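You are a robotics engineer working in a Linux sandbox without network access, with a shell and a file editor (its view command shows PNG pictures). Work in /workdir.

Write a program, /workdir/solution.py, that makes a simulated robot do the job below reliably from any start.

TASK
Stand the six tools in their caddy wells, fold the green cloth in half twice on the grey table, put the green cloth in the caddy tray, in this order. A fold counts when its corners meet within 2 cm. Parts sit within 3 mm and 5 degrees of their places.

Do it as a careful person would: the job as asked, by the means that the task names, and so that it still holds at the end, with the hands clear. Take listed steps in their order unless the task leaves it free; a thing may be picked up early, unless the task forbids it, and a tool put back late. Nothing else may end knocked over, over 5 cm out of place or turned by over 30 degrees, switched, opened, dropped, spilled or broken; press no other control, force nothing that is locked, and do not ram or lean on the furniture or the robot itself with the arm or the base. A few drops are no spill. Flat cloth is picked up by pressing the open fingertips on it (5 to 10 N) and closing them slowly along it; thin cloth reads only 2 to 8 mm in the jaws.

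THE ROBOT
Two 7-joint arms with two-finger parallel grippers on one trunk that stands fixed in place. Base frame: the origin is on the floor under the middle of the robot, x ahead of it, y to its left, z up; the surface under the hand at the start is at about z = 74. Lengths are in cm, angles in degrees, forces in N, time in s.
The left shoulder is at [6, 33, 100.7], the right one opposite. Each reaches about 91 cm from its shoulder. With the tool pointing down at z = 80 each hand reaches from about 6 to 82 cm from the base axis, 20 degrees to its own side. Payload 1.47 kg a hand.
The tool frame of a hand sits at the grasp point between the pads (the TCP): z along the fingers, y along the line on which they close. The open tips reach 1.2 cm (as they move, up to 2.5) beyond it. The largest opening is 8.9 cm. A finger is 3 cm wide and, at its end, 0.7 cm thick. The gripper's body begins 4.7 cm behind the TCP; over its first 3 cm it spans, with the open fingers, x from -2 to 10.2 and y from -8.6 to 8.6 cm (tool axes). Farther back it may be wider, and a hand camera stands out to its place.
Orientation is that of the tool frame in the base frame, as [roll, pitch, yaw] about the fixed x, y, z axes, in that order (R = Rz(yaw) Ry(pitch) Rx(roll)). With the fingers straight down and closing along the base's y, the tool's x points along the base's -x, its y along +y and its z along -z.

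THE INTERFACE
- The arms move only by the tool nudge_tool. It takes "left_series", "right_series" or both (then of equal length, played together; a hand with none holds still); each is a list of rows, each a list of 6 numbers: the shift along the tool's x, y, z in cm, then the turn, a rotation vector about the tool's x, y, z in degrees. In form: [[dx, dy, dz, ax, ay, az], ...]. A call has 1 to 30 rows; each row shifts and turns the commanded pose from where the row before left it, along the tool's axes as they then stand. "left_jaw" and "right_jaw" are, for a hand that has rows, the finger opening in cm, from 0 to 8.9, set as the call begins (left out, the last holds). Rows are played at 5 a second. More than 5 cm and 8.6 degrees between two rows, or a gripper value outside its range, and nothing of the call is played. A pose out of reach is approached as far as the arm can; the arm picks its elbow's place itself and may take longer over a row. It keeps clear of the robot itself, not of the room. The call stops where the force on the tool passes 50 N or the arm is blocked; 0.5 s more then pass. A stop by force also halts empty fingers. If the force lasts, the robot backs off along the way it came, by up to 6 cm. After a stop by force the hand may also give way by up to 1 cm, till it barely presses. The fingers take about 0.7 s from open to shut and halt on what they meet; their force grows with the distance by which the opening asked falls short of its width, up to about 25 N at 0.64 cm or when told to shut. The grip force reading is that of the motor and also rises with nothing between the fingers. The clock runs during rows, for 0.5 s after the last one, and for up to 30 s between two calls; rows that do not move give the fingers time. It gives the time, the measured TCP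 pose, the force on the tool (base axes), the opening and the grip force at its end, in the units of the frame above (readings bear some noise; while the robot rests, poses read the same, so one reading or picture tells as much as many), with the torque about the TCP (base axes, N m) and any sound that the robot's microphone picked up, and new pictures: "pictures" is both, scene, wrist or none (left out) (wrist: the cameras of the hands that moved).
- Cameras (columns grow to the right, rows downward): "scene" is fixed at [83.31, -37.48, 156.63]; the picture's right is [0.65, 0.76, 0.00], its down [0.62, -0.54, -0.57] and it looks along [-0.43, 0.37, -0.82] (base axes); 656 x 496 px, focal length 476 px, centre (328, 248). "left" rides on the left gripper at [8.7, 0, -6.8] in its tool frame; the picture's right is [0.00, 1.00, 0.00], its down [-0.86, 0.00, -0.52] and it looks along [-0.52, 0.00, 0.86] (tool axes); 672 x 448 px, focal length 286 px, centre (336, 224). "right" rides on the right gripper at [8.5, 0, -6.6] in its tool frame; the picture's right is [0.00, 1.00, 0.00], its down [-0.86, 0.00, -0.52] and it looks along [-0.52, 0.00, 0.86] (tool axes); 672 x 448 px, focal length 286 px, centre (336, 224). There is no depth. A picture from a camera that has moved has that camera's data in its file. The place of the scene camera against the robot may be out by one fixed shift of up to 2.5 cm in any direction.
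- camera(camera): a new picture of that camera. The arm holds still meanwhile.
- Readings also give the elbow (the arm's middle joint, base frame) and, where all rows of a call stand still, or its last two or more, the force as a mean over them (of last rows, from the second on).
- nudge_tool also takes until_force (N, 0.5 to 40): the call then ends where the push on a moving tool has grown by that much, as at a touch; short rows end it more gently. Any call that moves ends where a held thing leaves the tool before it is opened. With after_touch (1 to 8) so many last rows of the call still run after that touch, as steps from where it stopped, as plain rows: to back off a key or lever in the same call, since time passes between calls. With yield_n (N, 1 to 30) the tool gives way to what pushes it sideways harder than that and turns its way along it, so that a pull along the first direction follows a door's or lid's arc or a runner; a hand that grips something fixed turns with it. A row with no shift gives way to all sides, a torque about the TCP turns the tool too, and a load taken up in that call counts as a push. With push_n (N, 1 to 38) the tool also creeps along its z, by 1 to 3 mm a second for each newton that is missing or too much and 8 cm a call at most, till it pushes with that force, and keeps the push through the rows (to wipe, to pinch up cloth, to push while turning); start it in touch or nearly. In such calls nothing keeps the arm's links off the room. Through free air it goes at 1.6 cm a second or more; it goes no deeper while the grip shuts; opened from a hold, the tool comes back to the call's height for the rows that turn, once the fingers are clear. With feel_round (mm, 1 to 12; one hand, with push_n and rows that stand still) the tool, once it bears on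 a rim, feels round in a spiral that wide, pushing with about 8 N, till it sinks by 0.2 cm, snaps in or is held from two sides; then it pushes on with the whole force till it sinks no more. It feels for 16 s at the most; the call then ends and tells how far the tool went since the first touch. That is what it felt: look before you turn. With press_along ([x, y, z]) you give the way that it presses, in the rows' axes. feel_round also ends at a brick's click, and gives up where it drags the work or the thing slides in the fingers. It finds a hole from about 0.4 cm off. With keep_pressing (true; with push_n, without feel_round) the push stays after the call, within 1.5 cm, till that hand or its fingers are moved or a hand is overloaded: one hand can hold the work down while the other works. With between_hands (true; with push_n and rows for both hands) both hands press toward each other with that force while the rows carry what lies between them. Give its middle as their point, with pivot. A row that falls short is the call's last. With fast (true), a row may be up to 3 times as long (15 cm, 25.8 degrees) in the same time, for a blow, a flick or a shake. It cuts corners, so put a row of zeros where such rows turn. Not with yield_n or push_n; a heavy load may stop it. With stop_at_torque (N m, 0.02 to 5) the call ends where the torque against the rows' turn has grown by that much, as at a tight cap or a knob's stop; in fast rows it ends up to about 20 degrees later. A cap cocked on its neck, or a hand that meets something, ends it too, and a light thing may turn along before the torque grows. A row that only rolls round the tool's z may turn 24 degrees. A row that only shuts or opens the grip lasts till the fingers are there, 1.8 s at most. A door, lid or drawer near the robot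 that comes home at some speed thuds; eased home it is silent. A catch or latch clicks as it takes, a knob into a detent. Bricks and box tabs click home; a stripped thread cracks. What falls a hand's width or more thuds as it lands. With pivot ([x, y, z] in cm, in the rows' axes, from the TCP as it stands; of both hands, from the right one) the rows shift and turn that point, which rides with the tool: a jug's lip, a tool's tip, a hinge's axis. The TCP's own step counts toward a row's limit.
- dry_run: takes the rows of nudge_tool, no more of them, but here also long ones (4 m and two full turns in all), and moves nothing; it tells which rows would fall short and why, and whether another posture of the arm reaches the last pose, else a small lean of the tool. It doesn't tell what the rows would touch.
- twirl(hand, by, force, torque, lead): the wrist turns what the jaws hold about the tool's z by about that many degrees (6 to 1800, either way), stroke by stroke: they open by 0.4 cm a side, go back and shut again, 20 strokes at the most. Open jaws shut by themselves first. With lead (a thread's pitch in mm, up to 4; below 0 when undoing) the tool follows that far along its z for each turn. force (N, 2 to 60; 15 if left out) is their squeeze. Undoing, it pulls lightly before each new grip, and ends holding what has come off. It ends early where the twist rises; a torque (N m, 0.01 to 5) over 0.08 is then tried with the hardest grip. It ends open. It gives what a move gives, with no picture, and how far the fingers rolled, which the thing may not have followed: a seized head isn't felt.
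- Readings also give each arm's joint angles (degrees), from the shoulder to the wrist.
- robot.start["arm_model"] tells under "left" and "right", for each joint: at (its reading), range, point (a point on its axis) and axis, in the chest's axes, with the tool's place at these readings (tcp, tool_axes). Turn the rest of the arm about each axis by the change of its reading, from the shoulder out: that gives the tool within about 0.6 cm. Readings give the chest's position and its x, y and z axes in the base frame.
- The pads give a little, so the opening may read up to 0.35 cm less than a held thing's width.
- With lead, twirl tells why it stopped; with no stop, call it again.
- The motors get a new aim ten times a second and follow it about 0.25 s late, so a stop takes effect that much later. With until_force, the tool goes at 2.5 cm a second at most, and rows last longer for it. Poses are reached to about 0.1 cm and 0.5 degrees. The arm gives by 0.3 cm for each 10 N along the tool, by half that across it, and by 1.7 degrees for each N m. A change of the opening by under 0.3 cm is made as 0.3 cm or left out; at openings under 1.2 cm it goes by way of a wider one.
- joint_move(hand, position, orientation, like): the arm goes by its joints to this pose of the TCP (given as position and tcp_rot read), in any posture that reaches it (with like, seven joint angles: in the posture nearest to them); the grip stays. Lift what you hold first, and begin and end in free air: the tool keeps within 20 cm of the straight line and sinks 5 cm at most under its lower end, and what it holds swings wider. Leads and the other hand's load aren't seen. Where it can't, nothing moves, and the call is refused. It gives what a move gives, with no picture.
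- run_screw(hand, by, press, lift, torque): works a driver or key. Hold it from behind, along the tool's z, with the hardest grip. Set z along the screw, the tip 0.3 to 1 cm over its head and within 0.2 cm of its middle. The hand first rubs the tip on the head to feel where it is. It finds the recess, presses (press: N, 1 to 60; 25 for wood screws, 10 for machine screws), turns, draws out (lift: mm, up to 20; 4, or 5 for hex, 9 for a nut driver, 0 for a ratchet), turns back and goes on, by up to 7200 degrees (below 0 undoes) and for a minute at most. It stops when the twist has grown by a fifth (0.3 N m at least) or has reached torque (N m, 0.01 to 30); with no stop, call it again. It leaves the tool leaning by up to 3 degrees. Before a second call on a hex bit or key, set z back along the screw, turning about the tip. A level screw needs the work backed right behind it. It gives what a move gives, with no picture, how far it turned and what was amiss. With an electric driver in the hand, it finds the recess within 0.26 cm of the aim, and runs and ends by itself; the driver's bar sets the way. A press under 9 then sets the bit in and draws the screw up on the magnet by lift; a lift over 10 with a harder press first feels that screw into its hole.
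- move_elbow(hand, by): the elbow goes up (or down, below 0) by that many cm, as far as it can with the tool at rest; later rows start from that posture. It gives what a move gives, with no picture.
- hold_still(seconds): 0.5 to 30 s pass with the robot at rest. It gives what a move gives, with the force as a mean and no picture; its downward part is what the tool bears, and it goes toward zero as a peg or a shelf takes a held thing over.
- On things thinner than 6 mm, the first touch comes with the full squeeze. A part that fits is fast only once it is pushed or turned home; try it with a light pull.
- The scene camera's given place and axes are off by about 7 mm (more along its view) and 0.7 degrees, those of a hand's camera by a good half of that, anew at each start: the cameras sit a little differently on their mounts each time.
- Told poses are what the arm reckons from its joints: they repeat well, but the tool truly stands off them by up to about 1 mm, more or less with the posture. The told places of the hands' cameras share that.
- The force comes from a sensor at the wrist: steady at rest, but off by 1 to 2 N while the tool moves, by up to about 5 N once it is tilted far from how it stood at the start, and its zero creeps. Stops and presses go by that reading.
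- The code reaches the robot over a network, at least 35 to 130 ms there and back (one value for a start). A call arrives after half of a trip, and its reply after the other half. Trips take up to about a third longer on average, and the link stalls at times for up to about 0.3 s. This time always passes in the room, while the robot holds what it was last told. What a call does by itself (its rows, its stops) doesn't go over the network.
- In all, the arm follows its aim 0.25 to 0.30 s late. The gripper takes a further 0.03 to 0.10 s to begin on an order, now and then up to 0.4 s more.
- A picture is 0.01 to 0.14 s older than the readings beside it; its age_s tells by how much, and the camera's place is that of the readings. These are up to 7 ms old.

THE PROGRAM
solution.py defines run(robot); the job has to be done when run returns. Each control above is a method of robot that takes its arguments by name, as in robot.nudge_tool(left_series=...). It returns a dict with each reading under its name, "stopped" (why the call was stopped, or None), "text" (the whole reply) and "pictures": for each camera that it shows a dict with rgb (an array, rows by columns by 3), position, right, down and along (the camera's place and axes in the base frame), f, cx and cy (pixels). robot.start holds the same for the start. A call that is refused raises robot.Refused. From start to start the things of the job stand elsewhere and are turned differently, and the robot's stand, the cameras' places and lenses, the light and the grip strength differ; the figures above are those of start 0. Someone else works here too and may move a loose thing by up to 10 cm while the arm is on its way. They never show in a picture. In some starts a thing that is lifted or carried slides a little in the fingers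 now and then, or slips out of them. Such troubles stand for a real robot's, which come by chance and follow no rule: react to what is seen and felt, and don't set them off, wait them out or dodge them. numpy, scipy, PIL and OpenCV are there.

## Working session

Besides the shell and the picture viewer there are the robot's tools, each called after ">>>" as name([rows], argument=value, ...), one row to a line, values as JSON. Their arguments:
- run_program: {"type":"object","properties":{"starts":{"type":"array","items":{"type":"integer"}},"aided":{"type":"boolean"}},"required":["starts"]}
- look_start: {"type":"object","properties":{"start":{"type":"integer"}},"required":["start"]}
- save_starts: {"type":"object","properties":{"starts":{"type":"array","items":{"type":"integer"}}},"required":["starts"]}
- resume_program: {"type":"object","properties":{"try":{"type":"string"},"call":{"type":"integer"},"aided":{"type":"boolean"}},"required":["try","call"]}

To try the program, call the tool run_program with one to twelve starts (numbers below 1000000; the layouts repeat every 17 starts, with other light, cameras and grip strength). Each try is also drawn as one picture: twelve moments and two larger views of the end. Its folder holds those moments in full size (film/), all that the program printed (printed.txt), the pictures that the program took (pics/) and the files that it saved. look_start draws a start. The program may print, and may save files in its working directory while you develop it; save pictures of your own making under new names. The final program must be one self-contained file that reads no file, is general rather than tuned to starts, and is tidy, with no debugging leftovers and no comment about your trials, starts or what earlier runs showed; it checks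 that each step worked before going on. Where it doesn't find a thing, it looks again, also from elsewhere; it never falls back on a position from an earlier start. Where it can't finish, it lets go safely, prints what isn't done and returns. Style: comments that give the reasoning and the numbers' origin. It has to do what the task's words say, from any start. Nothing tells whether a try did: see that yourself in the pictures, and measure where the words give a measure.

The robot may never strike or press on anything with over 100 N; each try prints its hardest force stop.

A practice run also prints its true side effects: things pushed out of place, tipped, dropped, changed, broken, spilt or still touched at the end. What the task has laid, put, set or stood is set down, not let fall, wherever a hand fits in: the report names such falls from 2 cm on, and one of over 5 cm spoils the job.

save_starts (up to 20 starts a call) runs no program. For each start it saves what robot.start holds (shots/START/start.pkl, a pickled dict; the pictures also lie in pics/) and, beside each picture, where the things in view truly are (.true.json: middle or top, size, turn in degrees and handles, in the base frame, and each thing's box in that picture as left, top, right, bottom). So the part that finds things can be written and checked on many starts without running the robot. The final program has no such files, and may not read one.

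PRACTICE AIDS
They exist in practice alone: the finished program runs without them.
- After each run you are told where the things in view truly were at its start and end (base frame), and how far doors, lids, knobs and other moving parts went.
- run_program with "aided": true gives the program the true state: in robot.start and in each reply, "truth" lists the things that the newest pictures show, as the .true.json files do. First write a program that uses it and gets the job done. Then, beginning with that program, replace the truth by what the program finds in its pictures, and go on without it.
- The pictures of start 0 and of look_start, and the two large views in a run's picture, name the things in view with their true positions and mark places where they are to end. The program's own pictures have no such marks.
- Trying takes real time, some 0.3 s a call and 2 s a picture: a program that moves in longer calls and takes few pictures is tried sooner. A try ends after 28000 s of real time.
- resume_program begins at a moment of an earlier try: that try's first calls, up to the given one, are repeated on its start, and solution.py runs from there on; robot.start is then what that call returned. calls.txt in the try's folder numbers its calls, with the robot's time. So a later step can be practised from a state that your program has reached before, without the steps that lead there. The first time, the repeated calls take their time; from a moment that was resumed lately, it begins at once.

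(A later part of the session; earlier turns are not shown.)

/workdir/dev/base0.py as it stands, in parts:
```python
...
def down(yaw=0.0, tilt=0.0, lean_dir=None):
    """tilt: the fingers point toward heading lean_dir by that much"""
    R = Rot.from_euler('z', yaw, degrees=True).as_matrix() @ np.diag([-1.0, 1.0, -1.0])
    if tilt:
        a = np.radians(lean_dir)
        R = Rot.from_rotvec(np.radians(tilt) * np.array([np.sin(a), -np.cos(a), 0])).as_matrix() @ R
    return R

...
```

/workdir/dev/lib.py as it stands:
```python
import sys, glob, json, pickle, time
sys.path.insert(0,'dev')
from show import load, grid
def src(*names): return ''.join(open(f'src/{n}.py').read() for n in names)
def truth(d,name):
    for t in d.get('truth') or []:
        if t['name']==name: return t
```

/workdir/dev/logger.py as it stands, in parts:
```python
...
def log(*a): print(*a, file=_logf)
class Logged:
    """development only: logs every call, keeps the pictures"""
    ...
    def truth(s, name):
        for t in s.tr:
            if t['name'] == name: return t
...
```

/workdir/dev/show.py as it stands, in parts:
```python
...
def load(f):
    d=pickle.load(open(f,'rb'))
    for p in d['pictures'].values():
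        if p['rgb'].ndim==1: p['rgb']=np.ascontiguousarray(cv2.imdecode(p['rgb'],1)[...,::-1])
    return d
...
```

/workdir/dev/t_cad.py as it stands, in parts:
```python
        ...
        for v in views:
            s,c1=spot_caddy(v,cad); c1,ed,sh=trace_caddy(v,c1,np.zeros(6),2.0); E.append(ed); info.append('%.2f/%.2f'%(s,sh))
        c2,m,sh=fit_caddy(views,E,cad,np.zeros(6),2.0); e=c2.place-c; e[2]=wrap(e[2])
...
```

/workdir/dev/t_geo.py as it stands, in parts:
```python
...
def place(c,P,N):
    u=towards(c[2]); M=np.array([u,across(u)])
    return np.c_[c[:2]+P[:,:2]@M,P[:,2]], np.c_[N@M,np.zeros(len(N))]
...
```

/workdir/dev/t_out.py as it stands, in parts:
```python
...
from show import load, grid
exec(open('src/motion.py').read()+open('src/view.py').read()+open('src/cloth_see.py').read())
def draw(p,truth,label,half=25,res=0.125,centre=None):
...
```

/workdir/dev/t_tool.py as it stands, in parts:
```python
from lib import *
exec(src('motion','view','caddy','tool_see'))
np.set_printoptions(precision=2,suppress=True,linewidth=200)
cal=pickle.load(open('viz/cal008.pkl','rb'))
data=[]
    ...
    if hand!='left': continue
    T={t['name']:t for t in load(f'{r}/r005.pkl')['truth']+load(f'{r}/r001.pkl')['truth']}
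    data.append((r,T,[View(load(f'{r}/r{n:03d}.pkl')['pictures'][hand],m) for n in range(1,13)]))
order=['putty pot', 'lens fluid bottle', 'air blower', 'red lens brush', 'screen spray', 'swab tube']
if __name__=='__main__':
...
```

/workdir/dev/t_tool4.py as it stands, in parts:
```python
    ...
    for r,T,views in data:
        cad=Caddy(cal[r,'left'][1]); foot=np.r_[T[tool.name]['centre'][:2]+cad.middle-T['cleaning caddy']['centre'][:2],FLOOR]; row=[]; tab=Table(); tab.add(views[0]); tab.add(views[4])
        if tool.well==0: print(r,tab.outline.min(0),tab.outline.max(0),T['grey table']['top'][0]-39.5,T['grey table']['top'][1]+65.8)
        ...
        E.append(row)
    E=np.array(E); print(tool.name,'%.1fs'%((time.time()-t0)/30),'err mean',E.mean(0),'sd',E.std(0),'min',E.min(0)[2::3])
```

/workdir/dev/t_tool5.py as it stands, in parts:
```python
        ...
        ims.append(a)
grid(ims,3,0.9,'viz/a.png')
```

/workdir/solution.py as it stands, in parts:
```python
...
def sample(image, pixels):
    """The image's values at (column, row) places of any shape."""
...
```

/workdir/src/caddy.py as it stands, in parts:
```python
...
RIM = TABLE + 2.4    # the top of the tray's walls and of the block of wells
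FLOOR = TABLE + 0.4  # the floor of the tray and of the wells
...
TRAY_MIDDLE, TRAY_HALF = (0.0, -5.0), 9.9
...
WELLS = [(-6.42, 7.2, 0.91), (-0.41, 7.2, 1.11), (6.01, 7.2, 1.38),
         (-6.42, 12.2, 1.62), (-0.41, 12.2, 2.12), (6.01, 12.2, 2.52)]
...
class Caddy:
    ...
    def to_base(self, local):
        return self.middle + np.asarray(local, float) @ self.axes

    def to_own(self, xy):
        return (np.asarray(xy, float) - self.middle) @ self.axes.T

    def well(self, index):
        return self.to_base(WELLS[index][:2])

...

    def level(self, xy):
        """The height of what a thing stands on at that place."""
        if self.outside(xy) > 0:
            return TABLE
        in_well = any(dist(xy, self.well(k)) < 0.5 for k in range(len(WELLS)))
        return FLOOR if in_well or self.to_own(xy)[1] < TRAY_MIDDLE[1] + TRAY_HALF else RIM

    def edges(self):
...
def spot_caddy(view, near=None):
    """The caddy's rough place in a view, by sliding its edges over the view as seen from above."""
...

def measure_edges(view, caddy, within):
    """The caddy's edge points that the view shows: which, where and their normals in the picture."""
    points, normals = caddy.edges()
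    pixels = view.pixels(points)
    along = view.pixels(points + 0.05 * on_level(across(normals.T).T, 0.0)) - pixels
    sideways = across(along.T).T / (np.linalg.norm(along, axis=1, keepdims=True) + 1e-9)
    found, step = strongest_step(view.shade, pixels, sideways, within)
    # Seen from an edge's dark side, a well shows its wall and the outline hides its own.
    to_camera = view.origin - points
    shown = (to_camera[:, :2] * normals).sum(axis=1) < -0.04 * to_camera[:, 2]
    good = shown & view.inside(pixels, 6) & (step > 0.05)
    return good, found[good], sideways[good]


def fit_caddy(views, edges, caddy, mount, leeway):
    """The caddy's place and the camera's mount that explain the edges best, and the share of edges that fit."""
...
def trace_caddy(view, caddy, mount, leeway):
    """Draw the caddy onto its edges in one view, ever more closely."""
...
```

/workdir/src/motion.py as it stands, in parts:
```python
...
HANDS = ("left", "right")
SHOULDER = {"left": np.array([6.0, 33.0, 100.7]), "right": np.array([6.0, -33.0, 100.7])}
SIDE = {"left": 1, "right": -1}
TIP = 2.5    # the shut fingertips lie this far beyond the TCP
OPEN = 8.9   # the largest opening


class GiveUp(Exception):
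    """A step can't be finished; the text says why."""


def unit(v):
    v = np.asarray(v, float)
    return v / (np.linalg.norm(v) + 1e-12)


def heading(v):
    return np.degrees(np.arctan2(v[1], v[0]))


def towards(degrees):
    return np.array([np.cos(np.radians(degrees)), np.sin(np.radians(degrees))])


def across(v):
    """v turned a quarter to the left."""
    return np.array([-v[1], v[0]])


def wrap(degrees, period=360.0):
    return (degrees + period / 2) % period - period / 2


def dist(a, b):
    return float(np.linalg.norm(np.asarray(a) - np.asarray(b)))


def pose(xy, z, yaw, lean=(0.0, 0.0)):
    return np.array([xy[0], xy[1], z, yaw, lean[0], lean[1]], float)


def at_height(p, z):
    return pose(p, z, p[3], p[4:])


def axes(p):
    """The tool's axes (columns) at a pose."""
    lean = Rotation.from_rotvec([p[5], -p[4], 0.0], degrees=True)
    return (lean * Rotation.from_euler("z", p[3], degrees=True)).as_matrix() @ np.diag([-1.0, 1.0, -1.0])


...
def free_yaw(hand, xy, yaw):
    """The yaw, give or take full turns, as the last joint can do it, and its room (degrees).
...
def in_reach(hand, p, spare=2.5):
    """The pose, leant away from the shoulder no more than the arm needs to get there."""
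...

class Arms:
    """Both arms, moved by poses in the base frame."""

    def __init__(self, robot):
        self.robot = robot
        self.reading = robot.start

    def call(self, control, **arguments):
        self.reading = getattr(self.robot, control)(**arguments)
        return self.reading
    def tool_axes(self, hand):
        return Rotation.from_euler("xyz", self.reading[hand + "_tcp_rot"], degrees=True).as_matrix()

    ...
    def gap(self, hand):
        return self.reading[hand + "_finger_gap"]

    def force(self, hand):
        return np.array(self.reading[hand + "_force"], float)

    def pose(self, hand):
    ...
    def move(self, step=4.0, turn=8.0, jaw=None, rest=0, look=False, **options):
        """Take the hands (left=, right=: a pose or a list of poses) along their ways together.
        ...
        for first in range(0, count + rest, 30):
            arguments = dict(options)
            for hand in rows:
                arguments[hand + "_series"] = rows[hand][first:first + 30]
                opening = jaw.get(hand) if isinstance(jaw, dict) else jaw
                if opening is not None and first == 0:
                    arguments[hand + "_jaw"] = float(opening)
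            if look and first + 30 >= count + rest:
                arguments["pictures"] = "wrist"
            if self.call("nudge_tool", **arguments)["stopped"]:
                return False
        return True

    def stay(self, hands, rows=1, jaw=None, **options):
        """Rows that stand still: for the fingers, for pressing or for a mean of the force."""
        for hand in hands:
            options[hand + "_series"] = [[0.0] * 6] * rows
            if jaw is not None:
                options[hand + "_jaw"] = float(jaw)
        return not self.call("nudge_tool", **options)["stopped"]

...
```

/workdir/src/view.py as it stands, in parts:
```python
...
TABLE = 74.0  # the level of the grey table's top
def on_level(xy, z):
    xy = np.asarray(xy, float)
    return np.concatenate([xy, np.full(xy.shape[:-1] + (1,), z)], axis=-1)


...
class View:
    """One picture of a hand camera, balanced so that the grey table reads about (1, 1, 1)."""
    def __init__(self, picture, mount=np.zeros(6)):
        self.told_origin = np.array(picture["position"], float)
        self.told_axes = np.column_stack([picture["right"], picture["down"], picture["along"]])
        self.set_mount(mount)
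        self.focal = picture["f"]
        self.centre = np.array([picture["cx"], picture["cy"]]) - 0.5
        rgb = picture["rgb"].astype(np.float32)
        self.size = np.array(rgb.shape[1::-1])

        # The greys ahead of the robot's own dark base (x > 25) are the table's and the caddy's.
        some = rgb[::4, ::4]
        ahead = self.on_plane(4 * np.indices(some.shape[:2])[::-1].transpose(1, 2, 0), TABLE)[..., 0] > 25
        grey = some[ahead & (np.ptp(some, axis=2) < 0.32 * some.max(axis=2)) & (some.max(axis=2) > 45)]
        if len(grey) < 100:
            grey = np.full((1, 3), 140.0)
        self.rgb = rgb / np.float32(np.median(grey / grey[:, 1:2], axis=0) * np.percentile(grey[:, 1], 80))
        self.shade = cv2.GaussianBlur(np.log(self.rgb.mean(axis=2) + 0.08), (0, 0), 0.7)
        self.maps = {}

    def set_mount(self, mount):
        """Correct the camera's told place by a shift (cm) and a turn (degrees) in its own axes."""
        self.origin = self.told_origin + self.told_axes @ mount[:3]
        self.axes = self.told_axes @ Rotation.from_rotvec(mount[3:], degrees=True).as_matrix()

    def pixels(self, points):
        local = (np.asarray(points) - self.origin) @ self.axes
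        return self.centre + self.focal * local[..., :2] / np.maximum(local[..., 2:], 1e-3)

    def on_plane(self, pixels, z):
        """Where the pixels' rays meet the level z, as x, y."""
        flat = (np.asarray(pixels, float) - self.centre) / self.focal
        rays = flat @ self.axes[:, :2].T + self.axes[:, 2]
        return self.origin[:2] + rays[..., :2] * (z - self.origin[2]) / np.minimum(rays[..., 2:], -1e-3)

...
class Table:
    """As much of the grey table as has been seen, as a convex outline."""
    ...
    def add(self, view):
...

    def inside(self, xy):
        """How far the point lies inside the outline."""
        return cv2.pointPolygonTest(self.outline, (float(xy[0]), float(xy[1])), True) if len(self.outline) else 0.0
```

```bash
cd /workdir; python3 - <<'EOF'
import re
s=open('src/motion.py').read()
s=s.replace('''class Arms:
    """Both arms''','''def finger_tips(opening):
    """How far the fingertips lie beyond the TCP: the fingers swing back as they open."""
    return np.interp(opening, (2, 4, 6, OPEN), (TIP, 2.4, 2.1, 1.2))


def hand_boxes(opening):
    """Boxes round one half of the hand, in tool axes from the shut fingertips: (least, most).

    Finger, its root, its knuckle, the body with the camera, and the wrist.
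    """
    half, tip = opening / 2, finger_tips(opening) - TIP
    return np.array([[(-1.5, half, -7), (1.5, half + 1.3, tip)],
                     [(-1.7, half, -7), (1.7, half + 2.5, tip - 3.6)],
                     [(-2.0, half, -7), (2.0, half + 4.1, tip - 5.2)],
                     [(-2.0, 0, -30), (10.2, 5.0, -7)],
                     [(-5.0, 0, -30), (5.0, 5.0, -10)]])


def hand_clearance(p, opening, balls):
    """The least distance from the hand to the balls (x, y, z, radius)."""
    local = (balls[:, :3] - p[:3]) @ axes(p)
    local[:, 1] = np.abs(local[:, 1])
    boxes = hand_boxes(opening)[:, :, None]
    outside = np.maximum(np.maximum(boxes[:, 0] - local, local - boxes[:, 1]), 0)
    return np.min(np.linalg.norm(outside, axis=2) - balls[:, 3], initial=9.0)


def aimed(target, z, yaw, tilt=0.0, off=14.0):
    """The pose, with the fingertips at z, whose camera sees the target `off` degrees from the tool's axis."""
    p = pose((0, 0), z, yaw, -tilt * towards(yaw))
    camera = axes(p) @ (8.6, 0, -6.7 - TIP)
    ray = axes(p) @ (-np.sin(np.radians(off)), 0, np.cos(np.radians(off)))
    p[:2] = np.asarray(target[:2]) - camera[:2] - ray[:2] * (target[2] - z - camera[2]) / ray[2]
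    return p


class Arms:
    """Both arms''')
open('src/motion.py','w').write(s)

s=open('src/view.py').read()
s=s.replace('''        self.maps = {}

''','''        self.maps = {}
        self.clear = np.ones(rgb.shape[:2], np.float32)  # 0 where the hand's own fingers are

    def hide_fingers(self, tips, tool_axes, opening):
        corners = np.vstack([list(itertools.product(*box.T)) for box in hand_boxes(opening)[:3]])
        for side in (1, -1):
            outline = self.pixels(tips + (corners * (1.05, side, 1) + (0, -0.1 * side, 0.2)) @ tool_axes.T)
            cv2.fillConvexPoly(self.clear, cv2.convexHull(np.clip(outline, -3000, 3000).astype(np.int32)), 0.0)

''')
s=s.replace('''    def inside(self, xy):
        """How far the point lies inside the outline."""''','''    def mask(self, view):
        """1 where the view looks down on the table, leaving out 1 cm along its edge."""
        if "table" not in view.maps:
            points = view.on_plane(4 * np.indices(view.size // 4).transpose(2, 1, 0) + 1.5, TABLE)
            normals = np.array([across(unit(edge)) for edge in np.roll(self.outline, -1, axis=0) - self.outline])
            on = np.all(points @ normals.T - (self.outline * normals).sum(axis=1) > 1.0, axis=-1)
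            view.maps["table"] = cv2.resize(on.astype(np.float32), tuple(view.size))
        return view.maps["table"]

    def inside(self, xy):
        """How far the point lies inside the outline."""''')
open('src/view.py','w').write(s)
EOF
cat > src/tool_see.py <<'EOF'


# ---------------------------------------------------------------------------
# Seeing the tools
# ---------------------------------------------------------------------------

UP = np.array([0.0, 0.0, 1.0])


class Tool:
    """A round tool, known by its colour and its profile (both measured in close views).

    `profile` lists (height, radius, whether the piece from there up has the
    tool's colour); `hue` and `spread` are in degrees; `vivid` is the colour's
    saturation; `usual` is the likeness that a clear view of it gives; `grip`
    is how far above the foot the fingertips take it.
    """

    def __init__(self, name, well, hue, spread, vivid, usual, grip, profile):
        self.name, self.well, self.usual, self.grip = name, well, usual, grip
        self.hue, self.spread, self.vivid = hue, spread, vivid
        self.heights, self.radii, self.coloured = np.array(profile, float).T
        self.radius, self.length = self.radii.max(), self.heights[-1]
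        self.foot, self.axis = None, UP
        self.sunk = 0.0  # how much of it a well hides

    def standing(self):
        return self.axis[2] > 0.9

    def balls(self, foot=None, axis=None):
        """Balls (x, y, z, radius) that fill the tool's outline: a row of rings of small ones."""
        foot, axis = (self.foot, self.axis) if foot is None else (foot, axis)
        heights = np.linspace(0.2, self.length - 0.2, int(self.length / 0.6))
        points = self.rings(foot, axis, heights, np.interp(heights, self.heights, self.radii) - 0.2, 30)
        return np.c_[points.reshape(-1, 3), np.full(points.size // 3, 0.25)]

    @staticmethod
    def rings(foot, axis, heights, radii, step):
        side = unit(np.cross(axis, (0.6, 0.8, 0.0) if abs(axis[2]) > 0.7 else UP))
        ring = towards(np.arange(0, 360, step)).T @ np.array([side, np.cross(axis, side)])
        return foot + heights[:, None, None] * axis + radii[:, None, None] * ring

    def colour_map(self, view):
        """1 where a pixel has the tool's colour and 0 where not."""
        if self.name not in view.maps:
            hue, saturation, value = cv2.split(cv2.cvtColor(view.rgb, cv2.COLOR_RGB2HSV))
            vivid = saturation * value / (value + 0.05) / self.vivid
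            vivid = np.clip(np.minimum(1.6 * vivid - 0.4, 7 - 4 * vivid), 0, 1)
            near = np.clip(3 - 2 * np.abs(wrap(hue - self.hue)) / self.spread, 0, 1)
            view.maps[self.name] = cv2.GaussianBlur(vivid * near, (0, 0), 0.8)
        return view.maps[self.name]

    def draw(self, view, foot, axis, corner, size, sunk):
        """The tool's coloured pieces as the view would show them, in a window of the picture."""
        rings = self.rings(foot, axis, np.maximum(self.heights, sunk), self.radii, 12)
        # Drawn three times as fine, with four more bits for the corners' places.
        pixels = np.clip((view.pixels(rings) - corner + 1 / 3) * 48, -1e6, 1e6).astype(np.int32)
        canvas = np.zeros((3 * size[1], 3 * size[0]), np.uint8)
        level = (view.origin - foot) @ axis
        for k in np.argsort(-np.abs(self.heights[1:] + self.heights[:-1] - 2 * level)):
            if self.heights[k + 1] > sunk:
                hull = cv2.convexHull(pixels[k:k + 2].reshape(-1, 2))
                cv2.fillConvexPoly(canvas, hull, 255 * int(self.coloured[k]), 8, 4)
        return cv2.resize(canvas, tuple(size), interpolation=cv2.INTER_AREA).astype(np.float32) / 255

    def blot(self, view, mask):
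        """Set the mask to 0 where the view shows this tool."""
        rings = self.rings(self.foot, self.axis, np.maximum(self.heights, self.sunk), self.radii + 0.15, 20)
        pixels = np.clip(view.pixels(rings), -3000, 3000).astype(np.int32)
        for k in range(len(pixels) - 1):
            cv2.fillConvexPoly(mask, cv2.convexHull(pixels[k:k + 2].reshape(-1, 2)), 0.0)


def the_tools():
    """The six tools, those of the wells' far row first: so each can be carried low to its well."""
    return [
        Tool("putty pot", 5, 41, 9, 0.6, 0.95, 2.9, [(0, 2.4, 1), (4.0, 2.4, 1), (4.0, 2.5, 1), (5.0, 2.5, 1)]),
        Tool("screen spray", 3, 175, 15, 0.42, 0.86, 4.4,
             [(0, 1.5, 0), (2.8, 1.5, 1), (6.2, 1.5, 0), (7.0, 1.5, 0), (7.6, 0.92, 1), (10.2, 0.92, 1)]),
        Tool("air blower", 4, 219, 15, 0.62, 0.93, 4.1,
             [(0, 1.7, 1), (0.7, 2.0, 1), (4.6, 2.0, 1), (5.9, 1.6, 1), (6.8, 0.65, 0), (10.8, 0.22, 0)]),
        Tool("lens fluid bottle", 0, 19, 11, 0.45, 0.7, 2.7,
             [(0, 0.75, 1), (2.3, 0.8, 0), (3.6, 0.8, 1), (3.9, 0.8, 1), (4.3, 0.56, 0), (4.9, 0.56, 0),
              (6.1, 0.35, 0)]),
        Tool("red lens brush", 1, 0, 9, 0.5, 0.85, 3.4,
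             [(0, 0.92, 1), (5.5, 1.0, 1), (5.6, 0.82, 1), (6.2, 0.82, 0), (8.2, 1.0, 0), (8.9, 0.7, 0)]),
        Tool("swab tube", 2, 340, 9, 0.37, 0.8, 4.6, [(0, 1.28, 1), (7.2, 1.28, 0), (8.2, 1.3, 0)])]


class Match:
    """One tool against its colour in some views, leaving out the fingers and the other tools."""

    def __init__(self, tool, views, others=()):
        self.tool, self.views = tool, views
        self.masks = [view.clear.copy() for view in views]
        for other in others:
            for view, mask in zip(views, self.masks):
                other.blot(view, mask)

    def likeness_near(self, foot, axis, sunk=0.0):
        """A function that tells the likeness (1 at best) for poses within about 1 cm of this one."""
        tool, windows = self.tool, []
        ends = foot + np.outer((0, tool.length), axis)
        box = (ends[:, None] + (tool.radius + 1) * np.vstack([np.eye(3), -np.eye(3)])).reshape(-1, 3)
        for view, mask in zip(self.views, self.masks):
            corner = np.clip(view.pixels(box).min(axis=0), 0, view.size).astype(int)
            end = np.clip(view.pixels(box).max(axis=0), 0, view.size).astype(int)
            if min(end - corner) > 4:
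                window = slice(corner[1], end[1]), slice(corner[0], end[0])
                windows.append((view, corner, end - corner, mask[window], (tool.colour_map(view) * mask)[window]))

        def likeness(foot, axis):
            both, either = 0.0, 20.0  # a few pixels alone are no match
            for view, corner, size, mask, colour in windows:
                drawn = tool.draw(view, foot, axis, corner, size, sunk)
                both += 2 * float((drawn * colour).sum())
                either += float((drawn * mask).sum() + colour.sum())
            return both / either
        return likeness

    def likeness(self, foot, axis, sunk=0.0):
        return self.likeness_near(foot, axis, sunk)(foot, axis)

    def adjust(self, foot, axis, shifts, turns=(), step=0.3, sunk=0.0):
        """Shift the tool along `shifts` and turn it about `turns` till it fits best: likeness, foot, axis."""
        likeness, half = self.likeness_near(foot, axis, sunk), self.tool.length / 2
        basis = np.array([np.r_[v, 0, 0, 0] for v in shifts] + [np.r_[0, 0, 0, v] for v in turns], float)

        def moved(amounts):
            change = amounts @ basis
            turned = Rotation.from_rotvec(change[3:] / half).apply(axis)
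            return foot + change[:3] + (axis - turned) * half, turned

        start = np.zeros(len(basis))
        options = {"initial_simplex": np.vstack([start, step * np.eye(len(basis))]), "xatol": 0.01, "fatol": 1e-3,
                   "maxfev": 60 * len(basis)}
        fit = minimize(lambda amounts: -likeness(*moved(amounts)), start, method="Nelder-Mead", options=options)
        return (-fit.fun, *moved(fit.x))

    def upright(self, xy, caddy, step=0.3):
        """The best fit of the tool standing near xy."""
        level = caddy.level(xy)
        return self.adjust(on_level(xy, level), UP, np.eye(3)[:2], step=step, sunk=caddy.sunk(xy))

    def lying(self, foot, axis, step=0.3):
        return self.adjust(foot, axis, np.eye(3), (UP, unit(np.cross(UP, axis))), step)

    def spots(self, view, mask):
        """The pixels where the tool's colour stands out most from what is round it."""
        colour = self.tool.colour_map(view) * mask
        width = view.focal * self.tool.radius / (view.origin[2] - RIM)
        response = cv2.GaussianBlur(colour, (0, 0), 0.6 * width) - cv2.GaussianBlur(colour, (0, 0), 2.5 * width)
        peaks = np.argwhere((response == ndimage.maximum_filter(response, int(2 * width) + 1)) & (response > 0.05))
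        return peaks[np.argsort(-response[tuple(peaks.T)])[:4], ::-1]

    def search(self, caddy, table):
        """The best fit anywhere on the table, standing or lying."""
        tool, upright, flat = self.tool, [], []
        marks = np.arange(0.5, tool.length, 1.0)
        marks = marks[tool.coloured[np.searchsorted(tool.heights, marks) - 1] > 0]
        for view, mask in zip(self.views, self.masks):
            for pixel in self.spots(view, mask * table.mask(view)):
                level = caddy.level(view.on_plane(pixel, RIM))
                upright += [(on_level(view.on_plane(pixel, level + mark), level), UP) for mark in marks]
                middle = on_level(view.on_plane(pixel, level + tool.radius), level + tool.radius)
                flat += [(middle - np.median(marks) * axis, axis)
                         for axis in on_level(towards(np.arange(0, 360, 20)).T, 0.0)]
        fits = []
        for foot, _ in sorted(upright, key=lambda guess: self.likeness(*guess))[-3:]:
            fits.append(self.upright(self.upright(foot[:2], caddy, step=0.6)[1][:2], caddy))
        if max((fit[0] for fit in fits), default=0.0) < tool.usual - 0.1:
            for foot, axis in sorted(flat, key=lambda guess: self.likeness(*guess))[-4:]:
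                likeness, foot, axis = self.lying(*self.lying(foot, axis, step=1.0)[1:])
                # With three more ways to fit, a lying pose has to do a little better.
                if axis[2] < 0.9 and TABLE < foot[2] + axis[2] * tool.length / 2 < RIM + 6:
                    fits.append((likeness - 0.04, foot, axis))
        return max((fit for fit in fits if table.inside(fit[1]) > -2), key=lambda fit: fit[0], default=(0.0, None, UP))
EOF
python3 - <<'EOF'
s=open('/workdir/src/caddy.py').read()
s=s.replace('''    def level(self, xy):
        """The height of what a thing stands on at that place."""
        if self.outside(xy) > 0:
            return TABLE
        in_well = any(dist(xy, self.well(k)) < 0.5 for k in range(len(WELLS)))
        return FLOOR if in_well or self.to_own(xy)[1] < TRAY_MIDDLE[1] + TRAY_HALF else RIM
''','''    def sunk(self, xy):
        """How deep a thing that stands at that place is in a well."""
        return RIM - FLOOR if any(dist(xy[:2], self.well(k)) < 0.5 for k in range(len(WELLS))) else 0.0

    def level(self, xy):
        """The height of what a thing stands on at that place."""
        if self.outside(xy) > 0:
            return TABLE
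        return FLOOR if self.to_own(xy)[1] < TRAY_MIDDLE[1] + TRAY_HALF else RIM - self.sunk(xy)
''')
open('/workdir/src/caddy.py','w').write(s)
EOF
cat > dev/t_tool6.py <<'EOF'
from lib import *
exec(src('motion','view','caddy','tool_see'))
np.set_printoptions(precision=2,suppress=True,linewidth=200)
cal=pickle.load(open('viz/cal008.pkl','rb'))
def mk(d,hand,m):
    v=View(d['pictures'][hand],m); A=Arms.__new__(Arms); A.reading=d
    v.hide_fingers(A.pose(hand)[:3],A.tool_axes(hand),A.gap(hand)); return v
order=['putty pot', 'lens fluid bottle', 'air blower', 'red lens brush', 'screen spray', 'swab tube']
E={}
for (r,hand),(m,pl) in cal.items():
    if hand!='left': continue
    T={t['name']:t for t in load(f'{r}/r005.pkl')['truth']+load(f'{r}/r001.pkl')['truth']}
    views=[mk(load(f'{r}/r{n:03d}.pkl'),hand,m) for n in range(1,13)]
    cad=Caddy(pl); tab=Table(); [tab.add(v) for v in views[:6]]
    print(r,['%.2f/%.2f'%((lambda c,e,s:(dist(c.middle,cad.middle),s))(*trace_caddy(v,cad,m,0.01))) for v in views])
    tools=the_tools(); t0=time.time()
    for k in range(2):
      for tool in tools:
        foot=np.r_[T[tool.name]['centre'][:2]+cad.middle-T['cleaning caddy']['centre'][:2],FLOOR]; row=[]
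        others=[t for t in tools if t is not tool and t.foot is not None]
        for vs in ([views[6+order.index(tool.name)]],[views[0],views[4]],views[4:6])[(0 if k else 2):]:
            s,x,ax=Match(tool,vs,others).search(cad,tab); a=unit(foot[:2]-vs[0].origin[:2])
            if x is None: print('   none',tool.name); x=foot+9
            row+=[(x-foot)[:2]@a,(x-foot)[:2]@across(a),s]
            if dist(x,foot)>0.4 or ax[2]<1: print('   ',tool.name,k,len(row)//3,s,x,ax,foot)
        tool.foot,tool.axis=x,ax
        if k: E.setdefault(tool.name,[]).append(row)
im=(np.clip(views[6].rgb*140,0,255)*(0.5+0.5*views[6].clear[...,None])*(0.5+0.5*tab.mask(views[6])[...,None])).astype(np.uint8); cv2.imwrite('viz/a.png',im[...,::-1])
for n,e in E.items(): e=np.array(e); print(n,'err mean',e.mean(0),'sd',e.std(0),'min',e.min(0)[2::3])
EOF
time python3 dev/t_tool6.py
```

```text
runs/008_start0 ['0.12/0.65', '0.04/0.77', '0.04/0.72', '0.04/0.76', '0.09/0.48', '0.06/0.82', '0.05/0.81', '0.06/0.75', '0.17/0.83', '0.20/0.73', '0.18/0.84', '0.12/0.66']
runs/008_start1 ['0.06/0.65', '0.01/0.85', '0.02/0.98', '0.01/0.88', '0.07/0.97', '0.10/0.80', '0.04/0.85', '0.05/0.80', '0.14/0.74', '0.17/0.85', '0.13/0.65', '0.02/0.85']
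runs/008_start10 ['0.12/0.73', '0.03/0.94', '0.06/0.67', '0.02/0.68', '0.11/0.72', '0.11/0.65', '0.08/0.86', '0.06/0.69', '0.19/0.63', '0.19/0.78', '0.19/0.83', '0.17/0.60']
runs/008_start12 ['0.02/0.70', '0.05/0.91', '0.10/0.83', '0.01/0.81', '0.16/0.72', '0.17/0.75', '0.03/0.94', '0.04/0.87', '0.11/0.88', '0.17/0.87', '0.13/0.91', '0.05/0.87']
runs/008_start14 ['0.07/0.75', '0.14/0.55', '0.07/0.58', '0.06/0.90', '0.14/0.76', '0.13/0.73', '0.15/0.59', '0.08/0.64', '0.09/0.68', '0.26/0.90', '0.11/0.71', '0.05/0.61']
runs/008_start15 ['0.04/0.70', '0.03/0.78', '0.04/0.65', '0.06/0.66', '0.18/0.73', '0.10/0.68', '0.02/0.81', '0.03/0.80', '0.10/0.85', '0.19/0.63', '0.08/0.80', '0.16/0.64']
runs/008_start3 ['0.05/0.80', '0.06/0.82', '0.04/0.82', '0.07/0.82', '0.24/0.74', '0.15/0.57', '0.01/0.71', '0.05/0.76', '0.17/0.78', '0.10/0.68', '0.23/0.50', '0.07/0.81']
runs/008_start4 ['0.16/0.71', '0.07/0.53', '0.04/0.80', '0.06/0.68', '0.13/0.61', '0.13/0.71', '0.03/0.80', '0.02/0.82', '0.19/0.86', '0.34/0.97', '0.14/0.79', '0.11/0.69']
runs/008_start5 ['0.10/0.75', '0.02/0.94', '0.14/0.65', '0.07/0.65', '0.15/0.71', '0.15/0.93', '0.13/0.89', '0.13/0.71', '0.23/0.64', '0.12/0.80', '0.25/0.87', '0.11/0.76']
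runs/008_start8 ['0.10/0.82', '0.04/0.76', '0.01/0.83', '0.03/0.87', '0.06/0.69', '0.07/0.78', '0.04/0.76', '0.04/0.76', '0.17/0.67', '0.37/0.53', '0.26/0.46', '0.06/0.76']
putty pot err mean [ 0.07  0.01  0.97 -0.02  0.06  0.95  0.03  0.    0.96] sd [0.06 0.04 0.   0.06 0.07 0.01 0.07 0.04 0.01] min [0.96 0.94 0.94]
screen spray err mean [ 0.02 -0.02  0.88  0.06  0.03  0.85  0.02 -0.01  0.87] sd [0.06 0.05 0.03 0.05 0.03 0.02 0.05 0.06 0.02] min [0.8  0.81 0.84]
air blower err mean [ 0.01 -0.    0.96  0.02  0.01  0.93  0.02 -0.01  0.94] sd [0.06 0.06 0.   0.05 0.05 0.   0.05 0.04 0.  ] min [0.95 0.92 0.94]
lens fluid bottle err mean [ 0.06 -0.    0.8   0.01 -0.04  0.65  0.02 -0.01  0.71] sd [0.07 0.05 0.01 0.04 0.07 0.05 0.06 0.05 0.04] min [0.76 0.56 0.63]
red lens brush err mean [ 0.09  0.01  0.9   0.07  0.01  0.84  0.06 -0.01  0.85] sd [0.07 0.07 0.01 0.06 0.09 0.01 0.07 0.07 0.02] min [0.87 0.82 0.8 ]
swab tube err mean [ 0.04  0.02  0.87  0.03 -0.01  0.83  0.02  0.    0.85] sd [0.05 0.06 0.02 0.05 0.05 0.04 0.06 0.07 0.03] min [0.82 0.74 0.78]
real	0m34.693s
user	0m34.401s
sys	0m0.340s
```

```bash
cd /workdir; cat > src/work.py <<'EOF'


# ---------------------------------------------------------------------------
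# The workplace: what is known of the things, and how to look at them
# ---------------------------------------------------------------------------

CLEAR = 88.0  # fingertips at this height pass over the tallest tool (85.2) and any heap of cloth
PARKED = {"left": pose((30, 45), 104, 120), "right": pose((33, -47), 104, -150)}


class Workplace:
    def __init__(self, robot):
        self.arms = Arms(robot)
        self.mount = {hand: np.zeros(6) for hand in HANDS}
        self.table = Table()
        self.caddy = None
        self.tools = the_tools()

    def go(self, **move):
        """A move that is meant to touch nothing."""
        if not self.arms.move(**move):
            raise Setback(self.arms.reading["stopped"])

    def way_to(self, hand, p):
        """The way to a pose: up, over and down."""
        here = self.arms.pose(hand)
        if dist(here[:2], p[:2]) < 1.5 and abs(here[3] - p[3]) < 10:
            return [p]
        return [at_height(here, max(here[2], CLEAR)), at_height(p, max(p[2], CLEAR)), p]

    def park(self, hand):
        if dist(self.arms.pose(hand)[:3], PARKED[hand][:3]) > 3:
            self.go(**{hand: self.way_to(hand, PARKED[hand])})

    def view(self, hand):
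        """The picture that the hand's camera took at the end of the last move."""
        view = View(self.arms.reading["pictures"][hand], self.mount[hand])
        view.hide_fingers(self.arms.pose(hand)[:3], self.arms.tool_axes(hand), self.arms.gap(hand))
        return view

    def look(self, hand, p, jaw=OPEN):
        self.go(**{hand: self.way_to(hand, in_reach(hand, p))}, jaw=jaw, rest=1, look=True)
        return self.view(hand)

    def find_caddy(self):
        """Look for the caddy, first where the left hand works best, then round that."""
        self.park("right")
        for target in ((46, 7), (46, -12), (46, 26), (62, 7), (34, 7), (46, 7)):
            view = self.look("left", aimed((*target, RIM), 109, 180, tilt=14))
            self.table.add(view)
            score, caddy = spot_caddy(view)
            log('spot', score, caddy and caddy.place)  # DEV
            if score > 0.42:
                self.caddy = caddy
                return
        raise GiveUp("I can't find the caddy")

    def calibrate(self, hand):
        """Find how the camera sits on the hand, from the caddy's edges as seen from all round.

        Its told place is off by more than the 1 mm of play that a tool has in its well.
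        """
        for _ in range(4):
            self.park(OTHER[hand])
            wells = on_level(self.caddy.to_base((0, 7)), RIM)
            arm = heading(wells[:2] - SHOULDER[hand][:2])
            views, edges, caddies = [], [], []
            for turn, z, tilt, aside in ((70, 92, 0, 0), (180, 101, 20, 7), (180, 92, 0, -7), (290, 92, 0, 0)):
                yaw = arm + SIDE[hand] * turn
                view = self.look(hand, aimed(wells + on_level(aside * towards(yaw + 90), 0), z, yaw, tilt))
                self.table.add(view)
                score, caddy = spot_caddy(view, self.caddy)
                if score < 0.3:
                    break
                caddy, found, _ = trace_caddy(view, caddy, np.zeros(6), 2.0)
                views.append(view), edges.append(found), caddies.append(caddy)
            else:
                caddy, mount, share = fit_caddy(views, edges, caddies[-1], np.zeros(6), 2.0)
                log('calibrated', hand, caddy.place, mount, share)  # DEV
                # Under half of the edges fit if the caddy was moved between the views.
                if share > 0.45:
                    self.caddy, self.mount[hand] = caddy, mount
                    return
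            self.find_caddy()
        raise GiveUp("I can't see the caddy's edges well enough")

    def follow_caddy(self, hand, views):
        """Where the views show the caddy, if it's still near its known place."""
        mount, caddy = self.mount[hand], self.caddy
        for _ in range(2):
            traced = [trace_caddy(view, caddy, mount, 0.01) for view in views]
            caddy, _, share = fit_caddy(views, [edges for _, edges, _ in traced], traced[0][0], mount, 0.01)
            score = np.mean([edge_score(view, caddy) for view in views])
            log('follow', caddy.place, share, score)  # DEV
            if share > 0.4 and score > 0.35:
                return caddy
            caddy = spot_caddy(views[0])[1] or self.caddy
        return None
EOF
cat > src/tool_do.py <<'EOF'


# ---------------------------------------------------------------------------
# Standing the tools in their wells
# ---------------------------------------------------------------------------

class ToolWork:
    def __init__(self, place):
        self.place, self.arms, self.tools = place, place.arms, place.tools
        self.hand = "left"

    def others(self, tool):
        return [other for other in self.tools if other is not tool and other.foot is not None]

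    def obstacles(self, tool):
        return np.vstack([np.zeros((0, 4))] + [other.balls() for other in self.others(tool)])

    def in_well(self, tool):
        return tool.foot is not None and tool.standing() and dist(tool.foot[:2], self.place.caddy.well(tool.well)) < 0.5

    def take_hand(self, *points):
        """Work with the hand whose arm is about half stretched (48 cm) at the points; keep it if in doubt."""
        def strain(hand):
            return max(abs(dist(xy[:2], SHOULDER[hand][:2]) - 48) for xy in points)

        if strain(self.hand) > max(17, strain(OTHER[self.hand])):
            self.hand = OTHER[self.hand]
        self.place.park(OTHER[self.hand])
        return self.hand

    def look_down(self, xy):
        """Two views of a place, 16 cm apart, so that what one tool hides in one shows in the other."""
        hand = self.take_hand(xy)
        yaw = free_yaw(hand, xy, self.place.caddy.yaw + 90 * round((self.arms.pose(hand)[3] - self.place.caddy.yaw) / 90))[0]
        arm = heading(xy - SHOULDER[hand][:2])
        yaw = arm + SIDE[hand] * np.clip(SIDE[hand] * (yaw - arm), 60, 300)
        return [self.place.look(hand, aimed(on_level(xy + aside * towards(yaw + 90), RIM), 100, yaw, off=20))
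                for aside in (-8, 8)]

    def survey(self):
        """Bring the places of the caddy and of all tools up to date."""
        place = self.place
        views = self.look_down(place.caddy.middle)
        caddy = place.follow_caddy(self.hand, views)
        if caddy is None:
            place.find_caddy()
            views = self.look_down(place.caddy.middle)
            caddy = place.follow_caddy(self.hand, views)
        if caddy is None:
            raise Setback("I lost sight of the caddy")
        for tool in self.tools:
            if tool.foot is not None and place.caddy.outside(tool.foot[:2]) < 0:
                tool.foot = on_level(caddy.to_base(place.caddy.to_own(tool.foot[:2])), tool.foot[2])
        place.caddy = caddy
        for tool in self.tools:
            self.locate(tool, views)
        for side in ((0, -20), (16, -4), (-16, -4), (0, 20)):
            missing = [tool for tool in self.tools if tool.foot is None]
            if missing:
                views = self.look_down(caddy.to_base(side))
                for tool in missing:
                    self.locate(tool, views)

    def locate(self, tool, views):
        """Look for the tool where it was and, if it isn't there, all over the views."""
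        caddy, match = self.place.caddy, Match(tool, views, self.others(tool))
        fit = (0.0, None, UP)
        if tool.foot is not None and tool.standing():
            fit = match.upright(tool.foot[:2], caddy)
        log('  locate', tool.name, fit[0], fit[1], *DEV_truth(self, tool))  # DEV
        if fit[0] < tool.usual - 0.15:
            fit = max(fit, match.search(caddy, self.place.table), key=lambda fit: fit[0])
            log('  search', tool.name, *fit)  # DEV
        _, tool.foot, tool.axis = fit if fit[0] > 0.55 * tool.usual else (0.0, None, UP)
        tool.sunk = caddy.sunk(tool.foot) if tool.foot is not None and tool.standing() else 0.0

    def grip_yaws(self, tool, hand, feet, opening):
        """A yaw at each of two places of the tool's foot, with room round the fingers, and as like as can be.

        The arm's own small errors cancel if the hand doesn't turn in between.
        """
        balls, yaws = self.obstacles(tool), SIDE[hand] * np.arange(-60, 400, 7.5)
        merits = []
        for foot in feet:
            arm = heading(foot[:2] - SHOULDER[hand][:2])
            room = np.array([hand_clearance(pose(foot, foot[2] + tool.grip, yaw), opening, balls) for yaw in yaws])
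            merits.append(np.minimum(room, 1.2) - 0.1 * np.maximum(np.abs(SIDE[hand] * (yaws - arm) - 180) - 130, 0)
                          - 0.0005 * np.abs(yaws - self.arms.pose(hand)[3]))
        merit = merits[0][:, None] + merits[1] - 0.008 * np.abs(yaws[:, None] - yaws)
        first, second = np.unravel_index(merit.argmax(), merit.shape)
        log('yaws', yaws[first], yaws[second], merits[0][first], merits[1][second])  # DEV
        return yaws[first], yaws[second]

    def low_way(self, tool, start, end):
        """The lowest way for the held tool between two poses that clears the other tools by 0.7 cm."""
        balls = self.obstacles(tool)
        vias = [(start[:2] + end[:2]) / 2] + [self.place.caddy.to_base((u, w)) for u in range(-8, 9, 2) for w in range(-12, 10, 3)]
        vias.sort(key=lambda via: dist(start[:2], via) + dist(via, end[:2]))
        for z in RIM + tool.grip + np.arange(1.0, 10, 2.0):
            for via in vias:
                way = np.array([at_height(start, z), pose(via, z, (start[3] + end[3]) / 2), at_height(end, z)])
                poses = [a + t * (b - a) for a, b in zip(way, way[1:]) for t in np.linspace(0, 1, 12)]
                low = balls[balls[:, 2] > z - tool.grip - 0.7]
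                if all(np.all(np.linalg.norm(low[:, :2] - p[:2], axis=1) > tool.radius + 0.9)
                       and hand_clearance(p, 2 * tool.radius, balls) > 0.5 for p in poses):
                    return list(way)
        return [at_height(p, CLEAR + tool.grip) for p in (start, end)]

    def pick(self, tool, hand, yaw, opening):
        """Take the standing tool from above."""
        place, arms = self.place, self.arms
        # Look again from above it and from round it: it may have been moved while the hand came.
        for z in (CLEAR, tool.foot[2] + tool.grip):
            p = pose(tool.foot, z, yaw)
            if z == CLEAR:
                place.go(**{hand: place.way_to(hand, p)}, jaw=opening, rest=1, look=True)
            else:
                place.go(**{hand: [at_height(p, CLEAR - 1), p]}, step=1.5, until_force=4, rest=1, look=True)
            if dist(arms.pose(hand)[:3], p[:3]) > 0.4:
                raise Setback("the hand doesn't get to the " + tool.name)
            likeness, foot, _ = Match(tool, [place.view(hand)], self.others(tool)).upright(tool.foot[:2], place.caddy)
            log('  pick', z, likeness, foot, foot - tool.foot, *DEV_truth(self, tool))  # DEV
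            if likeness < tool.usual - 0.25 or dist(foot, tool.foot) > 0.6:
                raise Setback("the " + tool.name + " isn't where it was")
            if z == CLEAR:
                tool.foot = foot
        arms.stay([hand], jaw=2 * tool.radius - 0.9)
        if abs(arms.gap(hand) - 2 * tool.radius) > 0.7:
            raise Setback("the fingers missed the " + tool.name)

    def in_hand(self, tool, hand):
        """How the tool sits in the fingers, from the last picture: likeness, foot and axis."""
        R, tips = self.arms.tool_axes(hand), self.arms.pose(hand)[:3]
        match = Match(tool, [self.place.view(hand)], self.others(tool))
        foot = tips + tool.grip * R[:, 2]
        log('  in hand', match.likeness(foot, -R[:, 2]), *[np.r_[s, (f - foot) @ R, a @ R[:, 0]] for s, f, a in (match.adjust(foot, -R[:, 2], R.T[[0]]), match.adjust(foot, -R[:, 2], R.T[[0, 2]]), match.adjust(foot, -R[:, 2], R.T[[0, 2]], R.T[[1]]))], 'tips', tips, *DEV_truth(self, tool))  # DEV
        return match.adjust(foot, -R[:, 2], R.T[[0, 2]], R.T[[1]])

    def stand(self, tool):
        """Take one standing tool to its well."""
        place, arms = self.place, self.arms
        well = on_level(place.caddy.well(tool.well), FLOOR)
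        hand, opening = self.take_hand(tool.foot, well), 2 * tool.radius + 1.6
        yaws = self.grip_yaws(tool, hand, (tool.foot, well), opening)
        self.pick(tool, hand, yaws[0], opening)
        way = self.low_way(tool, pose(tool.foot, 0, yaws[0]), pose(well, 0, yaws[1]))
        place.go(**{hand: way[0]}, step=2, rest=1, look=True)
        self.in_hand(tool, hand)
        place.go(**{hand: way[1:] + [at_height(way[-1], RIM + 0.8 + tool.grip)]}, step=2, rest=1, look=True)
        self.in_hand(tool, hand)
        caddy = place.follow_caddy(hand, [place.view(hand)])
        log('  well', well, caddy and caddy.well(tool.well) - well[:2])  # DEV
        arms.move(**{hand: pose(well, FLOOR + tool.grip - 0.6, yaws[1])}, step=0.25, until_force=4)
        log('  depth', arms.pose(hand)[2] - tool.grip - FLOOR, arms.force(hand))  # DEV
        if arms.pose(hand)[2] - tool.grip > FLOOR + 0.5:
            arms.stay([hand], 3, push_n=8, feel_round=4)
            log('  depth', arms.pose(hand)[2] - tool.grip - FLOOR, arms.force(hand))  # DEV
        arms.stay([hand], jaw=opening)
        tool.foot, tool.sunk = well, RIM - FLOOR
        place.go(**{hand: at_height(arms.pose(hand), CLEAR)}, step=2)

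    def run(self):
        tries = {tool: 0 for tool in self.tools}
        for _ in range(12):
            try:
                self.survey()
                to_do = [tool for tool in self.tools if not self.in_well(tool) and tool.foot is not None and tool.standing()]
                if not to_do:
                    break
                tool = min(to_do, key=lambda tool: tries[tool] // 3)
                tries[tool] += 1
                log('==', tool.name)  # DEV
                self.stand(tool)
            except Setback as setback:
                print('setback', setback, self.arms.robot.n)  # DEV
                log('SETBACK', setback)  # DEV
                self.arms.stay([self.hand], jaw=min(self.arms.gap(self.hand) + 1.6, OPEN))
                self.arms.move(**{self.hand: at_height(self.arms.pose(self.hand), CLEAR + 4)}, step=2)
        print([tool.name for tool in self.tools if not self.in_well(tool)])
EOF
python3 - <<'EOF'
s=open('/workdir/src/motion.py').read()
s=s.replace('''SIDE = {"left": 1, "right": -1}
''','''SIDE = {"left": 1, "right": -1}
OTHER = {"left": "right", "right": "left"}
''')
s=s.replace('''class GiveUp(Exception):''','''class Setback(Exception):
    """An attempt failed; it's worth a new look and another one."""


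class GiveUp(Exception):''')
open('/workdir/src/motion.py','w').write(s)
s=open('/workdir/src/caddy.py').read()
s=s.replace('''def measure_edges(''','''def edge_score(view, caddy):
    """The share of the caddy's edges in the view at which the picture goes from dark to light."""
    points, normals = caddy.edges()
    inner, outer = (view.pixels(points + on_level(way * normals, 0.0)) for way in (-0.25, 0.25))
    shown = view.inside(outer) & (sample(view.clear, outer) > 0.5)
    return np.sum((sample(view.shade, outer) - sample(view.shade, inner))[shown] > 0.08) / max(shown.sum(), 60)


def measure_edges(''')
s=s.replace("good = shown & view.inside(pixels, 6) & (step > 0.05)","good = shown & view.inside(pixels, 6) & (sample(view.clear, pixels) > 0.5) & (step > 0.05)")
open('/workdir/src/caddy.py','w').write(s)
EOF
cat >> dev/logger.py <<'EOF'
def DEV_truth(s, tool):
    t = s.arms.robot.truth(tool.name)
    return ('T', t['centre'], t['tilt']) if t else ()
EOF
cat > dev/m_tools.py <<'EOF'

def run(robot):
    place = Workplace(Logged(robot))
    place.find_caddy()
    for hand in ("right", "left"):
        place.calibrate(hand)
    ToolWork(place).run()
EOF
cat > dev/build.py <<'EOF'
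"""build.py main.py [modules..]  -> dev solution;  build.py final -> final"""
import sys
MODS=['motion','view','caddy','tool_see','cloth_see','work','tool_do','cloth_do']
import os
s=''.join(open(f'src/{n}.py').read() for n in MODS if os.path.exists(f'src/{n}.py'))
if sys.argv[1]=='final':
    s+=open('src/main.py').read()
    s=''.join(l for l in s.splitlines(True) if not l.rstrip().endswith('# DEV'))
else:
    s+=open('dev/logger.py').read()+open(sys.argv[1]).read()
open('solution.py','w').write(s); compile(s,'solution.py','exec'); print(len(s.splitlines()),'lines')
EOF
python3 dev/build.py dev/m_tools.py; python3 -m pyflakes solution.py 2>&1 | head
```

```text
1091 lines
python3.13: No module named pyflakes
```

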